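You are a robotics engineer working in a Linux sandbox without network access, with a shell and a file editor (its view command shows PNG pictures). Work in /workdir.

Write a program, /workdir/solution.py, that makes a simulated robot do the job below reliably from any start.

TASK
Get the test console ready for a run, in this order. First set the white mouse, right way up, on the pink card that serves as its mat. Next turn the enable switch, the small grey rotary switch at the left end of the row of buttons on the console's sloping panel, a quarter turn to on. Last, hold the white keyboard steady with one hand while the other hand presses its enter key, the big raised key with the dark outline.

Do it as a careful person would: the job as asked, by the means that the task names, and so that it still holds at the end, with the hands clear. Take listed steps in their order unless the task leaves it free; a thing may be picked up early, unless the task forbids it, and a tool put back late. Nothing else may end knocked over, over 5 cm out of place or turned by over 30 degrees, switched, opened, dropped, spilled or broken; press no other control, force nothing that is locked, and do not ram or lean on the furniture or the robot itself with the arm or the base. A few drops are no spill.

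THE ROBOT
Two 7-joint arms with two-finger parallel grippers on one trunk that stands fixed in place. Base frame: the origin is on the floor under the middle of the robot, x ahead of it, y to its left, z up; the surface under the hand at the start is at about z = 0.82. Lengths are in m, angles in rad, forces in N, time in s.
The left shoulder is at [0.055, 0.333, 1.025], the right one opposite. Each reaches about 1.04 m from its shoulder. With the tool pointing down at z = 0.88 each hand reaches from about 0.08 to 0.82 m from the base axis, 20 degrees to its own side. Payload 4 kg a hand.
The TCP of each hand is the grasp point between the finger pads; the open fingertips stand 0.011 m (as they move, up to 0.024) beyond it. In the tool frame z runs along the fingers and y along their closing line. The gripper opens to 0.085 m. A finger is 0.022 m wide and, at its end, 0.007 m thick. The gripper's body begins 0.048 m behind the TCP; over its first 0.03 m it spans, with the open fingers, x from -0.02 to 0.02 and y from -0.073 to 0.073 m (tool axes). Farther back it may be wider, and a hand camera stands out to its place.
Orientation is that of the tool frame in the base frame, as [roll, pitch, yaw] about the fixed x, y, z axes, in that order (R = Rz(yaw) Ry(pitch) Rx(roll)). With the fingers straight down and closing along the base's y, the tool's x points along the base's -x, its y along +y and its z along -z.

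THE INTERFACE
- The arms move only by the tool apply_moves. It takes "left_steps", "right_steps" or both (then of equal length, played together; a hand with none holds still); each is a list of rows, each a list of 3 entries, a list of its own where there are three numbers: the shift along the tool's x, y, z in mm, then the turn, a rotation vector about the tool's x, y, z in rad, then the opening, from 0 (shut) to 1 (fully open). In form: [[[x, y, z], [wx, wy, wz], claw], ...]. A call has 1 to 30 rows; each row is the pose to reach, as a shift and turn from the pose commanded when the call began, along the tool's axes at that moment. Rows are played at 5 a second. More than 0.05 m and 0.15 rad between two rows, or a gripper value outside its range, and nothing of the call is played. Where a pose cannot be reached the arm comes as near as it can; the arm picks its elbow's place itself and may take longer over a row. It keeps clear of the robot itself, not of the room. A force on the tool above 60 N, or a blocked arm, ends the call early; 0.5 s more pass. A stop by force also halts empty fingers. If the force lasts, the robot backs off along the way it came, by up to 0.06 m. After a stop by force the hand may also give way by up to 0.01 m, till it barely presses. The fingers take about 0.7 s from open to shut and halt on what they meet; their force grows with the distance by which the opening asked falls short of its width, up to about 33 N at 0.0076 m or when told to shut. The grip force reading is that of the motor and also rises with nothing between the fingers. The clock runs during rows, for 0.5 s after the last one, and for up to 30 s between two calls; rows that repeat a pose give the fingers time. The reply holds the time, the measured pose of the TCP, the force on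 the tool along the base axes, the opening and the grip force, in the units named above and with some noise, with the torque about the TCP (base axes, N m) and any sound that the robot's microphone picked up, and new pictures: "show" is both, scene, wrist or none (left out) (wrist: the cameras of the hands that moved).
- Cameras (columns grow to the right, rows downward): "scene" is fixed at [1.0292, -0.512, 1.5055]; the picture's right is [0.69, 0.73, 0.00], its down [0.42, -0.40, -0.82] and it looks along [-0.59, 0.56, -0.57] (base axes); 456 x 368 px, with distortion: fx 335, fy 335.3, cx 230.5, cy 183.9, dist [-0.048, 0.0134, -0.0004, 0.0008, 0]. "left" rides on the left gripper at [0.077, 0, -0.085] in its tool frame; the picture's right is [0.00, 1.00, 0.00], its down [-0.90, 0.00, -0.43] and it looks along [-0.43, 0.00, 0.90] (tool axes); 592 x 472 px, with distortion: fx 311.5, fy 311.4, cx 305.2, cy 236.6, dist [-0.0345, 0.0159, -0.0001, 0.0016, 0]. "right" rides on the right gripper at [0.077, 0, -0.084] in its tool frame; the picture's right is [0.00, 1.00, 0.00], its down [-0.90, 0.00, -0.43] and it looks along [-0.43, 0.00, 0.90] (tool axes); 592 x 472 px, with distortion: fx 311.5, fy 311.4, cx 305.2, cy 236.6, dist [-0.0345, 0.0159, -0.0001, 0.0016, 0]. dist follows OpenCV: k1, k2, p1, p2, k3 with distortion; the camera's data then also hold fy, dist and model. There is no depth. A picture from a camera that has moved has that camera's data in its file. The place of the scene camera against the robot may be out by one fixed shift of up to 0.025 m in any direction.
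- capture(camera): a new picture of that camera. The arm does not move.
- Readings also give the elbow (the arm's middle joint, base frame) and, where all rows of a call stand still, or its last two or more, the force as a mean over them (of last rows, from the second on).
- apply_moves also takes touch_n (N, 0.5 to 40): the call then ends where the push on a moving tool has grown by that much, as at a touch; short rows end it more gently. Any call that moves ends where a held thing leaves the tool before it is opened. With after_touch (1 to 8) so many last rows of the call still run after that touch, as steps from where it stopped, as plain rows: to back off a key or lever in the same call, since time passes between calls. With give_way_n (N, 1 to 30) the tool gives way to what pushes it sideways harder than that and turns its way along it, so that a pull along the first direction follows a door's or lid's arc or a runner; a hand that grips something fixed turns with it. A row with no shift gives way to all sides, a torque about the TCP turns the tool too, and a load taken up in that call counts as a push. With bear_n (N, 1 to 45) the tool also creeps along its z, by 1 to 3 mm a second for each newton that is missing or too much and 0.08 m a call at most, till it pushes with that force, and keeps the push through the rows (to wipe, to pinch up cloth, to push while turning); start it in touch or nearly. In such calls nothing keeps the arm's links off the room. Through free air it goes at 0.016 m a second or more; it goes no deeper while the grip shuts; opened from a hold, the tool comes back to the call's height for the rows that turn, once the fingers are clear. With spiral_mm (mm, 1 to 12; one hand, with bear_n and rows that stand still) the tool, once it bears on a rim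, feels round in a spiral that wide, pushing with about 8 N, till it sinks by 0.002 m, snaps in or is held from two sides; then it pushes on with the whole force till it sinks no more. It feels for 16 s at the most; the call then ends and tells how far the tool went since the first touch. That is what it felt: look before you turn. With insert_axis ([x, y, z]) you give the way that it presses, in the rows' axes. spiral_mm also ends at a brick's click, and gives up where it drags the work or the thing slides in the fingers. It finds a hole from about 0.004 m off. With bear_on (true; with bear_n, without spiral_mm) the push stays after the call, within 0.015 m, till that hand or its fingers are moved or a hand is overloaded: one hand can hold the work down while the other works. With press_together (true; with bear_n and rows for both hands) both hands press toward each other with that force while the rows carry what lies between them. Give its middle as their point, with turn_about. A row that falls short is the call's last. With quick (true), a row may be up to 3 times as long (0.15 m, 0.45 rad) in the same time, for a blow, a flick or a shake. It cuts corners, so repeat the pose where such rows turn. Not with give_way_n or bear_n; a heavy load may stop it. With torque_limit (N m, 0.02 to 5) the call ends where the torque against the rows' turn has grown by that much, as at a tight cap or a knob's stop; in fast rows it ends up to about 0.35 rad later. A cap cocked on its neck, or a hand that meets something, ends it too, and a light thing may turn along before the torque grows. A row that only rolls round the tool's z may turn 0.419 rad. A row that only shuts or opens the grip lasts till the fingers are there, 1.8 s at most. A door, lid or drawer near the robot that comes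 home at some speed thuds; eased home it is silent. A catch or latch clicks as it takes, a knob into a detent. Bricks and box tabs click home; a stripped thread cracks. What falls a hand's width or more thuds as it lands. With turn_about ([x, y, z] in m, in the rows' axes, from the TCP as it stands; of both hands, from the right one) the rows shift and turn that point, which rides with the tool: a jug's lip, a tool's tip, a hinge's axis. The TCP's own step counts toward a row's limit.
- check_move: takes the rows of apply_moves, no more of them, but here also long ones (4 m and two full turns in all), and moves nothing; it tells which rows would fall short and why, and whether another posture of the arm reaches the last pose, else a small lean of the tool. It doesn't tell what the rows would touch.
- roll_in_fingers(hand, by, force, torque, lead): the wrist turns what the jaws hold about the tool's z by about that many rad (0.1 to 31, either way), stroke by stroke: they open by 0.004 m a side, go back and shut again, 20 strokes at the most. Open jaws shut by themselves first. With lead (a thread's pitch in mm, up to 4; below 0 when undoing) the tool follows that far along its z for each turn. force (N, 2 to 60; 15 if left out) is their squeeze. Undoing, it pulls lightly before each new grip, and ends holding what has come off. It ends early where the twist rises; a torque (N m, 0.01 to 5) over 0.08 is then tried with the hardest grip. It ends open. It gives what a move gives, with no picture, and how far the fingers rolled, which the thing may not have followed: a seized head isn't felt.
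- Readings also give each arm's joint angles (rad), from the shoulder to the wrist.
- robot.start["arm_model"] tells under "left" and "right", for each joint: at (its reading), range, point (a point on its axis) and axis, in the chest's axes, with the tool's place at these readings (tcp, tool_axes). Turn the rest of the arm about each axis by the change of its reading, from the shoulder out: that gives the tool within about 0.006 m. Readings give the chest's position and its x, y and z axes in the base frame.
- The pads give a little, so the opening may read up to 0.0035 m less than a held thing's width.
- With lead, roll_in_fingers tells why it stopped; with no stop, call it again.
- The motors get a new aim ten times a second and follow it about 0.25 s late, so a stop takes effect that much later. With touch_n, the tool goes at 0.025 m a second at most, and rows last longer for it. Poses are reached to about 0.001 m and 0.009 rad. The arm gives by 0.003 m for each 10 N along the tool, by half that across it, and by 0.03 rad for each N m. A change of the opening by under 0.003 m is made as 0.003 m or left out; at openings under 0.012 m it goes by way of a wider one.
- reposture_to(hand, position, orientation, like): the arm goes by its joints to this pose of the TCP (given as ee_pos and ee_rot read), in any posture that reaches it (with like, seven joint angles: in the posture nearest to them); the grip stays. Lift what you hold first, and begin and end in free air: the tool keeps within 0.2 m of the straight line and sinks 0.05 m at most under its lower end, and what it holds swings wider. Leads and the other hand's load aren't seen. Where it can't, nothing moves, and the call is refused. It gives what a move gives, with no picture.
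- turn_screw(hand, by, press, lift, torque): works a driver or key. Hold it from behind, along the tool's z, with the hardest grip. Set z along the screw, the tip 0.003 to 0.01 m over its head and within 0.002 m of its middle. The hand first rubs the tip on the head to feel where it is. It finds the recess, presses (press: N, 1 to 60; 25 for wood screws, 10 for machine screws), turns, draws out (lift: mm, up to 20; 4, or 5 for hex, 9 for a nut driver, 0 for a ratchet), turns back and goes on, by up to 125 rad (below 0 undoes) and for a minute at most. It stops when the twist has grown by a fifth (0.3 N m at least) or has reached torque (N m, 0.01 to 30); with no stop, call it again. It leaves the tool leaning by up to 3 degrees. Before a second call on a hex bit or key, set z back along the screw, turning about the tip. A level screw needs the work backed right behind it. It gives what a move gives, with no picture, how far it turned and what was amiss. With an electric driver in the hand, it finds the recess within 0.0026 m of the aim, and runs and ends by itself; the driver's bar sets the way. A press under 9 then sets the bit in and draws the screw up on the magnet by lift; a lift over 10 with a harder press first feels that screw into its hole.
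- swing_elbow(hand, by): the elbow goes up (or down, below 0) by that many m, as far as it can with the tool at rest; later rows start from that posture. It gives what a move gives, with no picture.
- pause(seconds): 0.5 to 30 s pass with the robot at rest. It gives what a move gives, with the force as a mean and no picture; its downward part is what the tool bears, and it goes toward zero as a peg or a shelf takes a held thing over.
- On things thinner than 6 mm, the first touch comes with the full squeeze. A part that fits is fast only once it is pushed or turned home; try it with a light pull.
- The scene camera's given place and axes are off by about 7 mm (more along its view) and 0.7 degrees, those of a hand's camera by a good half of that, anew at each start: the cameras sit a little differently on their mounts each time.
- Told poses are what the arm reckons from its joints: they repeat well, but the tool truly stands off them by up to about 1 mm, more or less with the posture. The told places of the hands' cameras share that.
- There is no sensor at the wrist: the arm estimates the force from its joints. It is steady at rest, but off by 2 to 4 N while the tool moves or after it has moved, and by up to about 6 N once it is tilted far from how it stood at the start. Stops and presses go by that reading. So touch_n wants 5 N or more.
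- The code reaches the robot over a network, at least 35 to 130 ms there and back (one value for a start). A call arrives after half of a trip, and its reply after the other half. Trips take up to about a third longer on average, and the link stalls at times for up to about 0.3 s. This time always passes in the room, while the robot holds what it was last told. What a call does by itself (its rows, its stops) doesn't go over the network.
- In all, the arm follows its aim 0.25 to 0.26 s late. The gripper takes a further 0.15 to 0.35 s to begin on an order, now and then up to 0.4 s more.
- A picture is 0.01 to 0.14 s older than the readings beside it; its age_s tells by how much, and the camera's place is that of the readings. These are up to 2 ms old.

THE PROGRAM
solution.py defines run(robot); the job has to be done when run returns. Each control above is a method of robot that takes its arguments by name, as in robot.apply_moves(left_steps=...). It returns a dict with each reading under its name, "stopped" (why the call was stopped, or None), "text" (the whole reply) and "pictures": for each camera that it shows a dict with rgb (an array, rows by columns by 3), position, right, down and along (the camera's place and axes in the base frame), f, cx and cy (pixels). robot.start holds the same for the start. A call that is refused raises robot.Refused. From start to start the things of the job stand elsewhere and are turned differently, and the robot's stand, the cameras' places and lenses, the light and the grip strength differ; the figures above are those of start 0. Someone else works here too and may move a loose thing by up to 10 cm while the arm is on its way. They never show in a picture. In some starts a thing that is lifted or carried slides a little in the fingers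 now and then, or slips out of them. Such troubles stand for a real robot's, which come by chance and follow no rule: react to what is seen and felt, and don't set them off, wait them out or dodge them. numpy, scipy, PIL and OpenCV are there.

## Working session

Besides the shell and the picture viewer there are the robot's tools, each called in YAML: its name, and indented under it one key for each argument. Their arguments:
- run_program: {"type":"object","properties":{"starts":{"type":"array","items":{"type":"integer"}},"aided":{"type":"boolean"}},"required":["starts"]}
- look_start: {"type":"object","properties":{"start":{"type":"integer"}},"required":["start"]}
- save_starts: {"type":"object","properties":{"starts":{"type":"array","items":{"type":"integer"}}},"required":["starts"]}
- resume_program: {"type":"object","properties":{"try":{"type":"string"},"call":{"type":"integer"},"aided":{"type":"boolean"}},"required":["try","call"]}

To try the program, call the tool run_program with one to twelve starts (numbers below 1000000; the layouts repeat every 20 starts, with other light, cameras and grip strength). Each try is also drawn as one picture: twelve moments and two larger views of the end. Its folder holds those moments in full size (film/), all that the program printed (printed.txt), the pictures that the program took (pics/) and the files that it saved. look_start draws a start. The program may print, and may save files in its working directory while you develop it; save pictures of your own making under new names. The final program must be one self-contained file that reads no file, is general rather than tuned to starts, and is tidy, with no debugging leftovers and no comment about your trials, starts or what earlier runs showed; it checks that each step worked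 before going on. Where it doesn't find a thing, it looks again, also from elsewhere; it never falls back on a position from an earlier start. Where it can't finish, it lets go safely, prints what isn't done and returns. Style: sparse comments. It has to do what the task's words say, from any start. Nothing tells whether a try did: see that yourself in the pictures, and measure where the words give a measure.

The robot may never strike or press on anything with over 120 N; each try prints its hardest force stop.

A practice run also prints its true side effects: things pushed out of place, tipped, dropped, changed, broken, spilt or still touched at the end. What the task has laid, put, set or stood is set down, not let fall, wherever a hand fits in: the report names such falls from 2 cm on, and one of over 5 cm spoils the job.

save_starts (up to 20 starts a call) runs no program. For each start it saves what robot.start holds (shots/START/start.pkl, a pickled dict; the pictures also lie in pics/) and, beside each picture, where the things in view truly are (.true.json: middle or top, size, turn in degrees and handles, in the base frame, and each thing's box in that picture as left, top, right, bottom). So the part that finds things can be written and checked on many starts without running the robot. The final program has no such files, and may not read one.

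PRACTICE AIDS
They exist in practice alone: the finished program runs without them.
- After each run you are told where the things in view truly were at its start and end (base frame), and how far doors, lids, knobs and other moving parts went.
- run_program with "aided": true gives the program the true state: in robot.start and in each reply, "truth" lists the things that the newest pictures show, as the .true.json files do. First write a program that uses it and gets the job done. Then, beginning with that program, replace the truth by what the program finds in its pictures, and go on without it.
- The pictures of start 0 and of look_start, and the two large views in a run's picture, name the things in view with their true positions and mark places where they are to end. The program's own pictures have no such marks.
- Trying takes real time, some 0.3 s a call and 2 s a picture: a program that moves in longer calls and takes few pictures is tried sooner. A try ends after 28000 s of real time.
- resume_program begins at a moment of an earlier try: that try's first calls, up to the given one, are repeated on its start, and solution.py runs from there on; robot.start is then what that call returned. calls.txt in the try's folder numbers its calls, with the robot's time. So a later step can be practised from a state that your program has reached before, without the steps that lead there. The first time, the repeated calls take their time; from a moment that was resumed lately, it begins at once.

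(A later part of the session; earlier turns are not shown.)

```bash
cd /workdir; mkdir -p dev; cat > dev/summ.py <<'E'
import json,pickle,sys,glob,os
import numpy as np
for s in sorted(int(os.path.basename(p)) for p in glob.glob('shots/*')):
    d=pickle.load(open(f'shots/{s}/start.pkl','rb'))
    th={}
    for c in ('scene','left','right'):
        for t in json.load(open(f'shots/{s}/pics/000_{c}.true.json'))['things']: th[t['name']]=t
    print('==',s,'L',d['left_ee_pos'],'R',d['right_ee_pos'],'chest',d['chest position'],'cam',d['pictures']['scene']['position'], d['pictures']['scene']['rgb'].shape, d['pictures']['left']['rgb'].shape, d['pictures']['left']['f'])
    for n,t in th.items():
        print('   ',n,{k:v for k,v in t.items() if k not in('name','box','moves')})
E
python3 dev/summ.py
```

```text
== 0 L [0.3548, 0.2924, 1.1572] R [0.4574, -0.0519, 1.1471] chest [0.0, 0.0, 1.0247] cam [ 1.0292 -0.512   1.5055] (368, 456, 3) (472, 592, 3) 311.5
    mouse {'centre': [0.54, 0.248, 0.858], 'size': [0.062, 0.108, 0.032], 'yaw': -90.0, 'tilt': 3, 'foot_top_z': [0.838, 0.877]}
    route card {'centre': [0.408, -0.274, 0.821], 'size': [0.127, 0.076, 0.002], 'yaw': -103.0, 'tilt': 0, 'foot_top_z': [0.82, 0.822]}
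    console enable switch {'centre': [0.811, 0.29, 0.903], 'handles': [[0.807, 0.29, 0.909]], 'axis': [0.48, 0.0, -0.87], 'pivot': [0.818, 0.29, 0.889], 'now': 0.0, 'shut_open': [0.0, 90.0]}
    keyboard {'centre': [0.54, 0.148, 0.833], 'size': [0.45, 0.136, 0.025], 'yaw': -94.0, 'tilt': 0, 'foot_top_z': [0.82, 0.845]}
    enter key {'centre': [0.518, 0.091, 0.841], 'handles': [[0.518, 0.091, 0.843]], 'axis': [0.06, 0.0, -1.0], 'now': -0.0, 'shut_open': [0.0, 0.004]}
    console emergency stop {'centre': [0.804, -0.015, 0.915], 'handles': [[0.802, -0.015, 0.918]], 'axis': [0.48, 0.0, -0.87], 'now': 0.0, 'shut_open': [0.0, 0.008]}
    stop button {'centre': [0.814, 0.05, 0.896], 'handles': [[0.813, 0.05, 0.899]], 'axis': [0.48, 0.0, -0.87], 'now': -0.0, 'shut_open': [0.0, 0.004]}
== 1 L [0.4236, 0.3413, 1.1239] R [0.3764, -0.0144, 1.1237] chest [0.0, 0.0001, 1.0248] cam [1.0282 0.3624 1.6061] (368, 456, 3) (472, 592, 3) 311.5
    mouse {'centre': [0.49, 0.295, 0.858], 'size': [0.062, 0.108, 0.032], 'yaw': -90.0, 'tilt': 3, 'foot_top_z': [0.838, 0.877]}
    route card {'centre': [0.316, -0.045, 0.821], 'size': [0.127, 0.076, 0.002], 'yaw': 40.0, 'tilt': 0, 'foot_top_z': [0.82, 0.822]}
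    console enable switch {'centre': [0.761, 0.29, 0.903], 'handles': [[0.757, 0.29, 0.909]], 'axis': [0.48, 0.0, -0.87], 'pivot': [0.768, 0.29, 0.889], 'now': 0.0, 'shut_open': [0.0, 90.0]}
    keyboard {'centre': [0.49, 0.195, 0.833], 'size': [0.45, 0.136, 0.025], 'yaw': -94.0, 'tilt': 0, 'foot_top_z': [0.82, 0.845]}
    enter key {'centre': [0.468, 0.138, 0.841], 'handles': [[0.468, 0.138, 0.843]], 'axis': [0.06, 0.0, -1.0], 'now': -0.0, 'shut_open': [0.0, 0.004]}
    slower button {'centre': [0.764, 0.215, 0.896], 'handles': [[0.763, 0.215, 0.899]], 'axis': [0.48, 0.0, -0.87], 'now': -0.0, 'shut_open': [0.0, 0.004]}
    console emergency stop {'centre': [0.754, -0.015, 0.915], 'handles': [[0.752, -0.015, 0.918]], 'axis': [0.48, 0.0, -0.87], 'now': 0.0, 'shut_open': [0.0, 0.008]}
    faster button {'centre': [0.764, 0.16, 0.896], 'handles': [[0.763, 0.16, 0.899]], 'axis': [0.48, 0.0, -0.87], 'now': -0.0, 'shut_open': [0.0, 0.004]}
== 2 L [0.3789, 0.2612, 1.1685] R [0.3646, -0.0933, 1.1644] chest [-0.0001, 0.0, 1.0249] cam [0.6438 0.6858 1.5269] (368, 456, 3) (472, 592, 3) 311.5
    mouse {'centre': [0.452, 0.18, 0.858], 'size': [0.062, 0.108, 0.032], 'yaw': -90.0, 'tilt': 3, 'foot_top_z': [0.838, 0.877]}
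    route card {'centre': [0.371, -0.329, 0.821], 'size': [0.127, 0.076, 0.002], 'yaw': 111.0, 'tilt': 0, 'foot_top_z': [0.82, 0.822]}
    console enable switch {'centre': [0.761, 0.29, 0.903], 'handles': [[0.757, 0.29, 0.909]], 'axis': [0.48, 0.0, -0.87], 'pivot': [0.768, 0.29, 0.889], 'now': 0.0, 'shut_open': [0.0, 90.0]}
    keyboard {'centre': [0.452, 0.08, 0.833], 'size': [0.45, 0.136, 0.025], 'yaw': -94.0, 'tilt': 0, 'foot_top_z': [0.82, 0.845]}
    enter key {'centre': [0.43, 0.023, 0.841], 'handles': [[0.43, 0.023, 0.843]], 'axis': [0.06, 0.0, -1.0], 'now': -0.0, 'shut_open': [0.0, 0.004]}
== 3 L [0.3681, 0.2754, 1.2096] R [0.3757, -0.0206, 1.2485] chest [0.0002, -0.0001, 1.0247] cam [0.7128 0.5288 1.6635] (368, 456, 3) (472, 592, 3) 311.5
    mouse {'centre': [0.337, 0.23, 0.858], 'size': [0.062, 0.108, 0.032], 'yaw': -90.0, 'tilt': 3, 'foot_top_z': [0.838, 0.877]}
    route card {'centre': [0.305, -0.245, 0.821], 'size': [0.127, 0.076, 0.002], 'yaw': -50.0, 'tilt': 0, 'foot_top_z': [0.82, 0.822]}
    console enable switch {'centre': [0.661, 0.34, 0.903], 'handles': [[0.657, 0.34, 0.909]], 'axis': [0.48, 0.0, -0.87], 'pivot': [0.668, 0.34, 0.889], 'now': 0.0, 'shut_open': [0.0, 90.0]}
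    keyboard {'centre': [0.337, 0.13, 0.833], 'size': [0.45, 0.136, 0.025], 'yaw': -94.0, 'tilt': 0, 'foot_top_z': [0.82, 0.845]}
    enter key {'centre': [0.315, 0.073, 0.841], 'handles': [[0.315, 0.073, 0.843]], 'axis': [0.06, 0.0, -1.0], 'now': -0.0, 'shut_open': [0.0, 0.004]}
    slower button {'centre': [0.665, 0.265, 0.896], 'handles': [[0.663, 0.265, 0.899]], 'axis': [0.48, 0.0, -0.87], 'now': -0.0, 'shut_open': [0.0, 0.004]}
    faster button {'centre': [0.665, 0.21, 0.896], 'handles': [[0.663, 0.21, 0.899]], 'axis': [0.48, 0.0, -0.87], 'now': -0.0, 'shut_open': [0.0, 0.004]}
    console emergency stop {'centre': [0.654, 0.035, 0.915], 'handles': [[0.652, 0.035, 0.918]], 'axis': [0.48, 0.0, -0.87], 'now': 0.0, 'shut_open': [0.0, 0.008]}
    start button {'centre': [0.665, 0.155, 0.896], 'handles': [[0.663, 0.155, 0.899]], 'axis': [0.48, 0.0, -0.87], 'now': -0.0, 'shut_open': [0.0, 0.004]}
== 4 L [0.3831, 0.2538, 1.1859] R [0.3642, -0.0961, 1.1563] chest [0.0001, 0.0001, 1.0248] cam [0.9105 0.1895 1.7232] (368, 456, 3) (472, 592, 3) 311.5
    mouse {'centre': [0.44, 0.243, 0.858], 'size': [0.062, 0.108, 0.032], 'yaw': -90.0, 'tilt': 3, 'foot_top_z': [0.838, 0.877]}
    route card {'centre': [0.421, -0.259, 0.821], 'size': [0.127, 0.076, 0.002], 'yaw': -110.0, 'tilt': 0, 'foot_top_z': [0.82, 0.822]}
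    console enable switch {'centre': [0.711, 0.24, 0.903], 'handles': [[0.707, 0.24, 0.909]], 'axis': [0.48, 0.0, -0.87], 'pivot': [0.718, 0.24, 0.889], 'now': 0.0, 'shut_open': [0.0, 90.0]}
    keyboard {'centre': [0.44, 0.143, 0.833], 'size': [0.45, 0.136, 0.025], 'yaw': -94.0, 'tilt': 0, 'foot_top_z': [0.82, 0.845]}
    enter key {'centre': [0.418, 0.086, 0.841], 'handles': [[0.418, 0.086, 0.843]], 'axis': [0.06, 0.0, -1.0], 'now': -0.0, 'shut_open': [0.0, 0.004]}
    console emergency stop {'centre': [0.704, -0.065, 0.915], 'handles': [[0.702, -0.065, 0.918]], 'axis': [0.48, 0.0, -0.87], 'now': 0.0, 'shut_open': [0.0, 0.008]}
    stop button {'centre': [0.714, 0.0, 0.896], 'handles': [[0.713, 0.0, 0.899]], 'axis': [0.48, 0.0, -0.87], 'now': -0.0, 'shut_open': [0.0, 0.004]}
    slower button {'centre': [0.715, 0.165, 0.896], 'handles': [[0.713, 0.165, 0.899]], 'axis': [0.48, 0.0, -0.87], 'now': -0.0, 'shut_open': [0.0, 0.004]}
== 5 L [0.4511, 0.4158, 1.1237] R [0.3757, -0.0064, 1.1726] chest [-0.0, -0.0001, 1.0249] cam [0.9062 0.5129 1.6668] (368, 456, 3) (472, 592, 3) 311.5
    mouse {'centre': [0.49, 0.291, 0.858], 'size': [0.062, 0.108, 0.032], 'yaw': -90.0, 'tilt': 3, 'foot_top_z': [0.838, 0.877]}
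    route card {'centre': [0.308, -0.205, 0.821], 'size': [0.127, 0.076, 0.002], 'yaw': -82.0, 'tilt': 0, 'foot_top_z': [0.82, 0.822]}
    console enable switch {'centre': [0.761, 0.29, 0.903], 'handles': [[0.757, 0.29, 0.909]], 'axis': [0.48, 0.0, -0.87], 'pivot': [0.768, 0.29, 0.889], 'now': 0.0, 'shut_open': [0.0, 90.0]}
    keyboard {'centre': [0.49, 0.191, 0.833], 'size': [0.45, 0.136, 0.025], 'yaw': -94.0, 'tilt': 0, 'foot_top_z': [0.82, 0.845]}
    enter key {'centre': [0.468, 0.134, 0.841], 'handles': [[0.468, 0.134, 0.843]], 'axis': [0.06, 0.0, -1.0], 'now': -0.0, 'shut_open': [0.0, 0.004]}
    slower button {'centre': [0.765, 0.215, 0.896], 'handles': [[0.763, 0.215, 0.899]], 'axis': [0.48, 0.0, -0.87], 'now': -0.0, 'shut_open': [0.0, 0.004]}
== 6 L [0.4394, 0.4473, 1.1236] R [0.3753, 0.0145, 1.1228] chest [-0.0001, 0.0, 1.0246] cam [ 0.9585 -0.1302  1.6525] (368, 456, 3) (472, 592, 3) 311.5
    mouse {'centre': [0.44, 0.273, 0.858], 'size': [0.062, 0.108, 0.032], 'yaw': -90.0, 'tilt': 3, 'foot_top_z': [0.838, 0.877]}
    route card {'centre': [0.272, -0.114, 0.821], 'size': [0.127, 0.076, 0.002], 'yaw': 11.0, 'tilt': 0, 'foot_top_z': [0.82, 0.822]}
    console enable switch {'centre': [0.711, 0.29, 0.903], 'handles': [[0.707, 0.29, 0.909]], 'axis': [0.48, 0.0, -0.87], 'pivot': [0.718, 0.29, 0.889], 'now': 0.0, 'shut_open': [0.0, 90.0]}
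    keyboard {'centre': [0.44, 0.173, 0.833], 'size': [0.45, 0.136, 0.025], 'yaw': -94.0, 'tilt': 0, 'foot_top_z': [0.82, 0.845]}
    enter key {'centre': [0.418, 0.116, 0.841], 'handles': [[0.418, 0.116, 0.843]], 'axis': [0.06, 0.0, -1.0], 'now': -0.0, 'shut_open': [0.0, 0.004]}
    console emergency stop {'centre': [0.704, -0.015, 0.915], 'handles': [[0.702, -0.015, 0.918]], 'axis': [0.48, 0.0, -0.87], 'now': 0.0, 'shut_open': [0.0, 0.008]}
    stop button {'centre': [0.714, 0.05, 0.896], 'handles': [[0.713, 0.05, 0.899]], 'axis': [0.48, 0.0, -0.87], 'now': -0.0, 'shut_open': [0.0, 0.004]}
    start button {'centre': [0.715, 0.105, 0.896], 'handles': [[0.713, 0.105, 0.899]], 'axis': [0.48, 0.0, -0.87], 'now': -0.0, 'shut_open': [0.0, 0.004]}
    slower button {'centre': [0.715, 0.215, 0.896], 'handles': [[0.713, 0.215, 0.899]], 'axis': [0.48, 0.0, -0.87], 'now': -0.0, 'shut_open': [0.0, 0.004]}
    faster button {'centre': [0.715, 0.16, 0.896], 'handles': [[0.713, 0.16, 0.899]], 'axis': [0.48, 0.0, -0.87], 'now': -0.0, 'shut_open': [0.0, 0.004]}
== 7 L [0.3506, 0.2975, 1.1793] R [0.4597, -0.0113, 1.1451] chest [0.0001, -0.0, 1.0249] cam [1.0525 0.0821 1.7056] (368, 456, 3) (472, 592, 3) 311.5
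    mouse {'centre': [0.49, 0.339, 0.858], 'size': [0.062, 0.108, 0.032], 'yaw': -90.0, 'tilt': 3, 'foot_top_z': [0.838, 0.877]}
    route card {'centre': [0.423, -0.171, 0.821], 'size': [0.127, 0.076, 0.002], 'yaw': 126.0, 'tilt': 0, 'foot_top_z': [0.82, 0.822]}
    console enable switch {'centre': [0.761, 0.34, 0.903], 'handles': [[0.757, 0.34, 0.909]], 'axis': [0.48, 0.0, -0.87], 'pivot': [0.768, 0.34, 0.889], 'now': 0.0, 'shut_open': [0.0, 90.0]}
    keyboard {'centre': [0.49, 0.239, 0.833], 'size': [0.45, 0.136, 0.025], 'yaw': -94.0, 'tilt': 0, 'foot_top_z': [0.82, 0.845]}
    enter key {'centre': [0.468, 0.182, 0.841], 'handles': [[0.468, 0.182, 0.843]], 'axis': [0.06, 0.0, -1.0], 'now': -0.0, 'shut_open': [0.0, 0.004]}
    console emergency stop {'centre': [0.754, 0.035, 0.915], 'handles': [[0.752, 0.035, 0.918]], 'axis': [0.48, 0.0, -0.87], 'now': 0.0, 'shut_open': [0.0, 0.008]}
    stop button {'centre': [0.765, 0.1, 0.896], 'handles': [[0.763, 0.1, 0.899]], 'axis': [0.48, 0.0, -0.87], 'now': -0.0, 'shut_open': [0.0, 0.004]}
    start button {'centre': [0.765, 0.155, 0.896], 'handles': [[0.763, 0.155, 0.899]], 'axis': [0.48, 0.0, -0.87], 'now': -0.0, 'shut_open': [0.0, 0.004]}
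== 8 L [0.3592, 0.2868, 1.1551] R [0.3753, -0.0333, 1.1236] chest [0.0001, 0.0, 1.0247] cam [1.     0.2113 1.6957] (368, 456, 3) (472, 592, 3) 311.5
    mouse {'centre': [0.49, 0.278, 0.858], 'size': [0.062, 0.108, 0.032], 'yaw': -90.0, 'tilt': 3, 'foot_top_z': [0.838, 0.877]}
    route card {'centre': [0.352, -0.156, 0.821], 'size': [0.127, 0.076, 0.002], 'yaw': -141.0, 'tilt': 0, 'foot_top_z': [0.82, 0.822]}
    console enable switch {'centre': [0.761, 0.29, 0.903], 'handles': [[0.757, 0.29, 0.909]], 'axis': [0.48, 0.0, -0.87], 'pivot': [0.768, 0.29, 0.889], 'now': 0.0, 'shut_open': [0.0, 90.0]}
    keyboard {'centre': [0.49, 0.178, 0.833], 'size': [0.45, 0.136, 0.025], 'yaw': -94.0, 'tilt': 0, 'foot_top_z': [0.82, 0.845]}
    enter key {'centre': [0.468, 0.121, 0.841], 'handles': [[0.468, 0.121, 0.843]], 'axis': [0.06, 0.0, -1.0], 'now': -0.0, 'shut_open': [0.0, 0.004]}
    console emergency stop {'centre': [0.754, -0.015, 0.915], 'handles': [[0.752, -0.015, 0.918]], 'axis': [0.48, 0.0, -0.87], 'now': 0.0, 'shut_open': [0.0, 0.008]}
== 9 L [0.33, 0.1795, 1.216] R [0.4411, -0.1296, 1.1239] chest [-0.0, -0.0002, 1.025] cam [0.8167 0.461  1.7185] (368, 456, 3) (472, 592, 3) 311.5
    mouse {'centre': [0.474, 0.18, 0.858], 'size': [0.062, 0.108, 0.032], 'yaw': -90.0, 'tilt': 3, 'foot_top_z': [0.838, 0.877]}
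    route card {'centre': [0.383, -0.309, 0.821], 'size': [0.127, 0.076, 0.002], 'yaw': 72.0, 'tilt': 0, 'foot_top_z': [0.82, 0.822]}
    console enable switch {'centre': [0.811, 0.29, 0.903], 'handles': [[0.807, 0.29, 0.909]], 'axis': [0.48, 0.0, -0.87], 'pivot': [0.818, 0.29, 0.889], 'now': 0.0, 'shut_open': [0.0, 90.0]}
    keyboard {'centre': [0.474, 0.08, 0.833], 'size': [0.45, 0.136, 0.025], 'yaw': -94.0, 'tilt': 0, 'foot_top_z': [0.82, 0.845]}
    enter key {'centre': [0.452, 0.023, 0.841], 'handles': [[0.452, 0.023, 0.843]], 'axis': [0.06, 0.0, -1.0], 'now': -0.0, 'shut_open': [0.0, 0.004]}
    console emergency stop {'centre': [0.804, -0.015, 0.915], 'handles': [[0.802, -0.015, 0.918]], 'axis': [0.48, 0.0, -0.87], 'now': 0.0, 'shut_open': [0.0, 0.008]}
== 10 L [0.4291, 0.3342, 1.1603] R [0.4596, -0.0205, 1.1558] chest [0.0, -0.0001, 1.0248] cam [1.2109 0.5195 1.8463] (368, 456, 3) (472, 592, 3) 311.5
    mouse {'centre': [0.535, 0.23, 0.858], 'size': [0.062, 0.108, 0.032], 'yaw': -90.0, 'tilt': 3, 'foot_top_z': [0.838, 0.877]}
    route card {'centre': [0.325, -0.061, 0.821], 'size': [0.127, 0.076, 0.002], 'yaw': -163.0, 'tilt': 0, 'foot_top_z': [0.82, 0.822]}
    console enable switch {'centre': [0.761, 0.34, 0.903], 'handles': [[0.757, 0.34, 0.909]], 'axis': [0.48, 0.0, -0.87], 'pivot': [0.768, 0.34, 0.889], 'now': 0.0, 'shut_open': [0.0, 90.0]}
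    keyboard {'centre': [0.535, 0.13, 0.833], 'size': [0.45, 0.136, 0.025], 'yaw': -94.0, 'tilt': 0, 'foot_top_z': [0.82, 0.845]}
    enter key {'centre': [0.513, 0.073, 0.841], 'handles': [[0.513, 0.073, 0.843]], 'axis': [0.06, 0.0, -1.0], 'now': -0.0, 'shut_open': [0.0, 0.004]}
    console emergency stop {'centre': [0.754, 0.035, 0.915], 'handles': [[0.752, 0.035, 0.918]], 'axis': [0.48, 0.0, -0.87], 'now': 0.0, 'shut_open': [0.0, 0.008]}
    stop button {'centre': [0.765, 0.1, 0.896], 'handles': [[0.763, 0.1, 0.899]], 'axis': [0.48, 0.0, -0.87], 'now': -0.0, 'shut_open': [0.0, 0.004]}
    slower button {'centre': [0.765, 0.265, 0.896], 'handles': [[0.763, 0.265, 0.899]], 'axis': [0.48, 0.0, -0.87], 'now': -0.0, 'shut_open': [0.0, 0.004]}
    start button {'centre': [0.765, 0.155, 0.896], 'handles': [[0.763, 0.155, 0.899]], 'axis': [0.48, 0.0, -0.87], 'now': -0.0, 'shut_open': [0.0, 0.004]}
    faster button {'centre': [0.765, 0.21, 0.896], 'handles': [[0.763, 0.21, 0.899]], 'axis': [0.48, 0.0, -0.87], 'now': -0.0, 'shut_open': [0.0, 0.004]}
== 11 L [0.3413, 0.3092, 1.1928] R [0.3757, -0.0174, 1.2208] chest [-0.0001, -0.0001, 1.0247] cam [ 0.6119 -0.7158  1.5422] (368, 456, 3) (472, 592, 3) 311.5
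    mouse {'centre': [0.343, 0.23, 0.858], 'size': [0.062, 0.108, 0.032], 'yaw': -90.0, 'tilt': 3, 'foot_top_z': [0.838, 0.877]}
    route card {'centre': [0.237, -0.294, 0.821], 'size': [0.127, 0.076, 0.002], 'yaw': -50.0, 'tilt': 0, 'foot_top_z': [0.82, 0.822]}
    console enable switch {'centre': [0.661, 0.34, 0.903], 'handles': [[0.657, 0.34, 0.909]], 'axis': [0.48, 0.0, -0.87], 'pivot': [0.668, 0.34, 0.889], 'now': 0.0, 'shut_open': [0.0, 90.0]}
    keyboard {'centre': [0.343, 0.13, 0.833], 'size': [0.45, 0.136, 0.025], 'yaw': -94.0, 'tilt': 0, 'foot_top_z': [0.82, 0.845]}
    enter key {'centre': [0.321, 0.073, 0.841], 'handles': [[0.321, 0.073, 0.843]], 'axis': [0.06, 0.0, -1.0], 'now': -0.0, 'shut_open': [0.0, 0.004]}
    console emergency stop {'centre': [0.654, 0.035, 0.915], 'handles': [[0.652, 0.035, 0.918]], 'axis': [0.48, 0.0, -0.87], 'now': 0.0, 'shut_open': [0.0, 0.008]}
    slower button {'centre': [0.665, 0.265, 0.896], 'handles': [[0.663, 0.265, 0.899]], 'axis': [0.48, 0.0, -0.87], 'now': -0.0, 'shut_open': [0.0, 0.004]}
    faster button {'centre': [0.665, 0.21, 0.896], 'handles': [[0.663, 0.21, 0.899]], 'axis': [0.48, 0.0, -0.87], 'now': -0.0, 'shut_open': [0.0, 0.004]}
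== 12 L [0.2909, 0.2391, 1.2357] R [0.376, -0.012, 1.1237] chest [0.0, -0.0001, 1.0249] cam [0.9576 0.2494 1.7146] (368, 456, 3) (472, 592, 3) 311.5
    mouse {'centre': [0.44, 0.29, 0.858], 'size': [0.062, 0.108, 0.032], 'yaw': -90.0, 'tilt': 3, 'foot_top_z': [0.838, 0.877]}
    route card {'centre': [0.336, -0.223, 0.821], 'size': [0.127, 0.076, 0.002], 'yaw': -17.0, 'tilt': 0, 'foot_top_z': [0.82, 0.822]}
    console enable switch {'centre': [0.711, 0.34, 0.903], 'handles': [[0.707, 0.34, 0.909]], 'axis': [0.48, 0.0, -0.87], 'pivot': [0.718, 0.34, 0.889], 'now': 0.0, 'shut_open': [0.0, 90.0]}
    keyboard {'centre': [0.44, 0.19, 0.833], 'size': [0.45, 0.136, 0.025], 'yaw': -94.0, 'tilt': 0, 'foot_top_z': [0.82, 0.845]}
    enter key {'centre': [0.418, 0.133, 0.841], 'handles': [[0.418, 0.133, 0.843]], 'axis': [0.06, 0.0, -1.0], 'now': -0.0, 'shut_open': [0.0, 0.004]}
    console emergency stop {'centre': [0.704, 0.035, 0.915], 'handles': [[0.702, 0.035, 0.918]], 'axis': [0.48, 0.0, -0.87], 'now': 0.0, 'shut_open': [0.0, 0.008]}
    stop button {'centre': [0.715, 0.1, 0.896], 'handles': [[0.713, 0.1, 0.899]], 'axis': [0.48, 0.0, -0.87], 'now': -0.0, 'shut_open': [0.0, 0.004]}
    start button {'centre': [0.715, 0.155, 0.896], 'handles': [[0.713, 0.155, 0.899]], 'axis': [0.48, 0.0, -0.87], 'now': -0.0, 'shut_open': [0.0, 0.004]}
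== 13 L [0.3067, 0.2181, 1.2263] R [0.3704, -0.0643, 1.1579] chest [-0.0001, -0.0001, 1.0249] cam [ 0.5617 -0.6766  1.5953] (368, 456, 3) (472, 592, 3) 311.5
    mouse {'centre': [0.481, 0.18, 0.858], 'size': [0.062, 0.108, 0.032], 'yaw': -90.0, 'tilt': 3, 'foot_top_z': [0.838, 0.877]}
    route card {'centre': [0.385, -0.286, 0.821], 'size': [0.127, 0.076, 0.002], 'yaw': -62.0, 'tilt': 0, 'foot_top_z': [0.82, 0.822]}
    console enable switch {'centre': [0.711, 0.29, 0.903], 'handles': [[0.707, 0.29, 0.909]], 'axis': [0.48, 0.0, -0.87], 'pivot': [0.718, 0.29, 0.889], 'now': 0.0, 'shut_open': [0.0, 90.0]}
    keyboard {'centre': [0.481, 0.08, 0.833], 'size': [0.45, 0.136, 0.025], 'yaw': -94.0, 'tilt': 0, 'foot_top_z': [0.82, 0.845]}
    enter key {'centre': [0.459, 0.023, 0.841], 'handles': [[0.459, 0.023, 0.843]], 'axis': [0.06, 0.0, -1.0], 'now': -0.0, 'shut_open': [0.0, 0.004]}
    console emergency stop {'centre': [0.704, -0.015, 0.915], 'handles': [[0.702, -0.015, 0.918]], 'axis': [0.48, 0.0, -0.87], 'now': 0.0, 'shut_open': [0.0, 0.008]}
    stop button {'centre': [0.714, 0.05, 0.896], 'handles': [[0.713, 0.05, 0.899]], 'axis': [0.48, 0.0, -0.87], 'now': -0.0, 'shut_open': [0.0, 0.004]}
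== 14 L [0.3711, 0.2712, 1.1678] R [0.3678, -0.08, 1.1451] chest [0.0001, -0.0, 1.0248] cam [ 0.9303 -0.3556  1.6301] (368, 456, 3) (472, 592, 3) 311.5
    mouse {'centre': [0.44, 0.264, 0.858], 'size': [0.062, 0.108, 0.032], 'yaw': -90.0, 'tilt': 3, 'foot_top_z': [0.838, 0.877]}
    route card {'centre': [0.422, -0.249, 0.821], 'size': [0.127, 0.076, 0.002], 'yaw': 35.0, 'tilt': 0, 'foot_top_z': [0.82, 0.822]}
    console enable switch {'centre': [0.711, 0.29, 0.903], 'handles': [[0.707, 0.29, 0.909]], 'axis': [0.48, 0.0, -0.87], 'pivot': [0.718, 0.29, 0.889], 'now': 0.0, 'shut_open': [0.0, 90.0]}
    keyboard {'centre': [0.44, 0.164, 0.833], 'size': [0.45, 0.136, 0.025], 'yaw': -94.0, 'tilt': 0, 'foot_top_z': [0.82, 0.845]}
    enter key {'centre': [0.418, 0.107, 0.841], 'handles': [[0.418, 0.107, 0.843]], 'axis': [0.06, 0.0, -1.0], 'now': -0.0, 'shut_open': [0.0, 0.004]}
    console emergency stop {'centre': [0.704, -0.015, 0.915], 'handles': [[0.702, -0.015, 0.918]], 'axis': [0.48, 0.0, -0.87], 'now': 0.0, 'shut_open': [0.0, 0.008]}
    slower button {'centre': [0.715, 0.215, 0.896], 'handles': [[0.713, 0.215, 0.899]], 'axis': [0.48, 0.0, -0.87], 'now': -0.0, 'shut_open': [0.0, 0.004]}
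    stop button {'centre': [0.714, 0.05, 0.896], 'handles': [[0.713, 0.05, 0.899]], 'axis': [0.48, 0.0, -0.87], 'now': -0.0, 'shut_open': [0.0, 0.004]}
== 15 L [0.3302, 0.1804, 1.2153] R [0.3687, -0.072, 1.1993] chest [0.0001, 0.0001, 1.0249] cam [0.6188 0.6778 1.4495] (368, 456, 3) (472, 592, 3) 311.5
    mouse {'centre': [0.44, 0.18, 0.858], 'size': [0.062, 0.108, 0.032], 'yaw': -90.0, 'tilt': 3, 'foot_top_z': [0.838, 0.877]}
    route card {'centre': [0.344, -0.346, 0.821], 'size': [0.127, 0.076, 0.002], 'yaw': -43.0, 'tilt': 0, 'foot_top_z': [0.82, 0.822]}
    console enable switch {'centre': [0.711, 0.24, 0.903], 'handles': [[0.707, 0.24, 0.909]], 'axis': [0.48, 0.0, -0.87], 'pivot': [0.718, 0.24, 0.889], 'now': 0.0, 'shut_open': [0.0, 90.0]}
    keyboard {'centre': [0.44, 0.08, 0.833], 'size': [0.45, 0.136, 0.025], 'yaw': -94.0, 'tilt': 0, 'foot_top_z': [0.82, 0.845]}
    enter key {'centre': [0.418, 0.023, 0.841], 'handles': [[0.418, 0.023, 0.843]], 'axis': [0.06, 0.0, -1.0], 'now': -0.0, 'shut_open': [0.0, 0.004]}
    console emergency stop {'centre': [0.704, -0.065, 0.915], 'handles': [[0.702, -0.065, 0.918]], 'axis': [0.48, 0.0, -0.87], 'now': 0.0, 'shut_open': [0.0, 0.008]}
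== 16 L [0.3881, 0.2472, 1.1238] R [0.4543, -0.0692, 1.1233] chest [-0.0002, -0.0001, 1.0248] cam [0.9181 0.0089 1.7701] (368, 456, 3) (472, 592, 3) 311.5
    mouse {'centre': [0.474, 0.18, 0.858], 'size': [0.062, 0.108, 0.032], 'yaw': -90.0, 'tilt': 3, 'foot_top_z': [0.838, 0.877]}
    route card {'centre': [0.257, -0.315, 0.821], 'size': [0.127, 0.076, 0.002], 'yaw': -61.0, 'tilt': 0, 'foot_top_z': [0.82, 0.822]}
    console enable switch {'centre': [0.711, 0.29, 0.903], 'handles': [[0.707, 0.29, 0.909]], 'axis': [0.48, 0.0, -0.87], 'pivot': [0.718, 0.29, 0.889], 'now': 0.0, 'shut_open': [0.0, 90.0]}
    keyboard {'centre': [0.475, 0.08, 0.833], 'size': [0.45, 0.136, 0.025], 'yaw': -94.0, 'tilt': 0, 'foot_top_z': [0.82, 0.845]}
    enter key {'centre': [0.453, 0.023, 0.841], 'handles': [[0.453, 0.023, 0.843]], 'axis': [0.06, 0.0, -1.0], 'now': -0.0, 'shut_open': [0.0, 0.004]}
    console emergency stop {'centre': [0.704, -0.015, 0.915], 'handles': [[0.702, -0.015, 0.918]], 'axis': [0.48, 0.0, -0.87], 'now': 0.0, 'shut_open': [0.0, 0.008]}
    stop button {'centre': [0.714, 0.05, 0.896], 'handles': [[0.713, 0.05, 0.899]], 'axis': [0.48, 0.0, -0.87], 'now': -0.0, 'shut_open': [0.0, 0.004]}
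    start button {'centre': [0.714, 0.105, 0.896], 'handles': [[0.713, 0.105, 0.899]], 'axis': [0.48, 0.0, -0.87], 'now': -0.0, 'shut_open': [0.0, 0.004]}
    slower button {'centre': [0.714, 0.215, 0.896], 'handles': [[0.713, 0.215, 0.899]], 'axis': [0.48, 0.0, -0.87], 'now': -0.0, 'shut_open': [0.0, 0.004]}
    faster button {'centre': [0.714, 0.16, 0.896], 'handles': [[0.713, 0.16, 0.899]], 'axis': [0.48, 0.0, -0.87], 'now': -0.0, 'shut_open': [0.0, 0.004]}
== 17 L [0.3771, 0.2632, 1.1894] R [0.3729, -0.0477, 1.2187] chest [-0.0, -0.0001, 1.0247] cam [ 0.962  -0.3479  1.6315] (368, 456, 3) (472, 592, 3) 311.5
    mouse {'centre': [0.376, 0.18, 0.858], 'size': [0.062, 0.108, 0.032], 'yaw': -90.0, 'tilt': 3, 'foot_top_z': [0.838, 0.877]}
    route card {'centre': [0.345, -0.284, 0.821], 'size': [0.127, 0.076, 0.002], 'yaw': -94.0, 'tilt': 0, 'foot_top_z': [0.82, 0.822]}
    console enable switch {'centre': [0.711, 0.29, 0.903], 'handles': [[0.707, 0.29, 0.909]], 'axis': [0.48, 0.0, -0.87], 'pivot': [0.718, 0.29, 0.889], 'now': 0.0, 'shut_open': [0.0, 90.0]}
    keyboard {'centre': [0.376, 0.08, 0.833], 'size': [0.45, 0.136, 0.025], 'yaw': -94.0, 'tilt': 0, 'foot_top_z': [0.82, 0.845]}
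    enter key {'centre': [0.354, 0.023, 0.841], 'handles': [[0.354, 0.023, 0.843]], 'axis': [0.06, 0.0, -1.0], 'now': -0.0, 'shut_open': [0.0, 0.004]}
== 18 L [0.3234, 0.1921, 1.1954] R [0.4317, -0.1598, 1.1237] chest [-0.0, 0.0, 1.0247] cam [0.475  0.6405 1.5752] (368, 456, 3) (472, 592, 3) 311.5
    mouse {'centre': [0.44, 0.168, 0.858], 'size': [0.062, 0.108, 0.032], 'yaw': -90.0, 'tilt': 3, 'foot_top_z': [0.838, 0.877]}
    route card {'centre': [0.295, -0.363, 0.821], 'size': [0.127, 0.076, 0.002], 'yaw': 152.0, 'tilt': 0, 'foot_top_z': [0.82, 0.822]}
    console enable switch {'centre': [0.711, 0.24, 0.903], 'handles': [[0.707, 0.24, 0.909]], 'axis': [0.48, 0.0, -0.87], 'pivot': [0.718, 0.24, 0.889], 'now': 0.0, 'shut_open': [0.0, 90.0]}
    keyboard {'centre': [0.44, 0.068, 0.833], 'size': [0.45, 0.136, 0.025], 'yaw': -94.0, 'tilt': 0, 'foot_top_z': [0.82, 0.845]}
    enter key {'centre': [0.418, 0.011, 0.841], 'handles': [[0.418, 0.011, 0.843]], 'axis': [0.06, 0.0, -1.0], 'now': -0.0, 'shut_open': [0.0, 0.004]}
    console emergency stop {'centre': [0.704, -0.065, 0.915], 'handles': [[0.702, -0.065, 0.918]], 'axis': [0.48, 0.0, -0.87], 'now': 0.0, 'shut_open': [0.0, 0.008]}
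    stop button {'centre': [0.714, 0.0, 0.896], 'handles': [[0.713, 0.0, 0.899]], 'axis': [0.48, 0.0, -0.87], 'now': -0.0, 'shut_open': [0.0, 0.004]}
    start button {'centre': [0.714, 0.055, 0.896], 'handles': [[0.713, 0.055, 0.899]], 'axis': [0.48, 0.0, -0.87], 'now': -0.0, 'shut_open': [0.0, 0.004]}
== 19 L [0.3361, 0.1688, 1.2076] R [0.3685, -0.0742, 1.2048] chest [-0.0, -0.0, 1.0248] cam [1.0038 0.4138 1.4509] (368, 456, 3) (472, 592, 3) 311.5
    mouse {'centre': [0.439, 0.167, 0.858], 'size': [0.062, 0.108, 0.032], 'yaw': -90.0, 'tilt': 3, 'foot_top_z': [0.838, 0.877]}
    route card {'centre': [0.299, -0.315, 0.821], 'size': [0.127, 0.076, 0.002], 'yaw': 137.0, 'tilt': 0, 'foot_top_z': [0.82, 0.822]}
    console enable switch {'centre': [0.711, 0.24, 0.903], 'handles': [[0.707, 0.24, 0.909]], 'axis': [0.48, 0.0, -0.87], 'pivot': [0.718, 0.24, 0.889], 'now': 0.0, 'shut_open': [0.0, 90.0]}
    keyboard {'centre': [0.44, 0.067, 0.833], 'size': [0.45, 0.136, 0.025], 'yaw': -94.0, 'tilt': 0, 'foot_top_z': [0.82, 0.845]}
    enter key {'centre': [0.418, 0.01, 0.841], 'handles': [[0.418, 0.01, 0.843]], 'axis': [0.06, 0.0, -1.0], 'now': -0.0, 'shut_open': [0.0, 0.004]}
    console emergency stop {'centre': [0.704, -0.065, 0.915], 'handles': [[0.702, -0.065, 0.918]], 'axis': [0.48, 0.0, -0.87], 'now': 0.0, 'shut_open': [0.0, 0.008]}
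```

```bash
cd /workdir; cat > dev/mont.py <<'E'
import pickle,sys,numpy as np,cv2
cam=sys.argv[1]; ss=list(range(int(sys.argv[2]),int(sys.argv[3])))
ims=[]
for s in ss:
    d=pickle.load(open(f'shots/{s}/start.pkl','rb'))
    im=cv2.resize(d['pictures'][cam]['rgb'][:,:,::-1],(480,384)).copy()
    cv2.putText(im,str(s),(5,25),0,0.8,(0,255,255),2); ims.append(im)
while len(ims)%4: ims.append(ims[0]*0)
cv2.imwrite(f'dev/m_{cam}_{ss[0]}.png',np.vstack([np.hstack(ims[i:i+4]) for i in range(0,len(ims),4)]))
E
python3 dev/mont.py scene 0 12; python3 dev/mont.py scene 12 20; python3 dev/mont.py left 0 12;python3 dev/mont.py right 0 12
```

```text
(no output)
```

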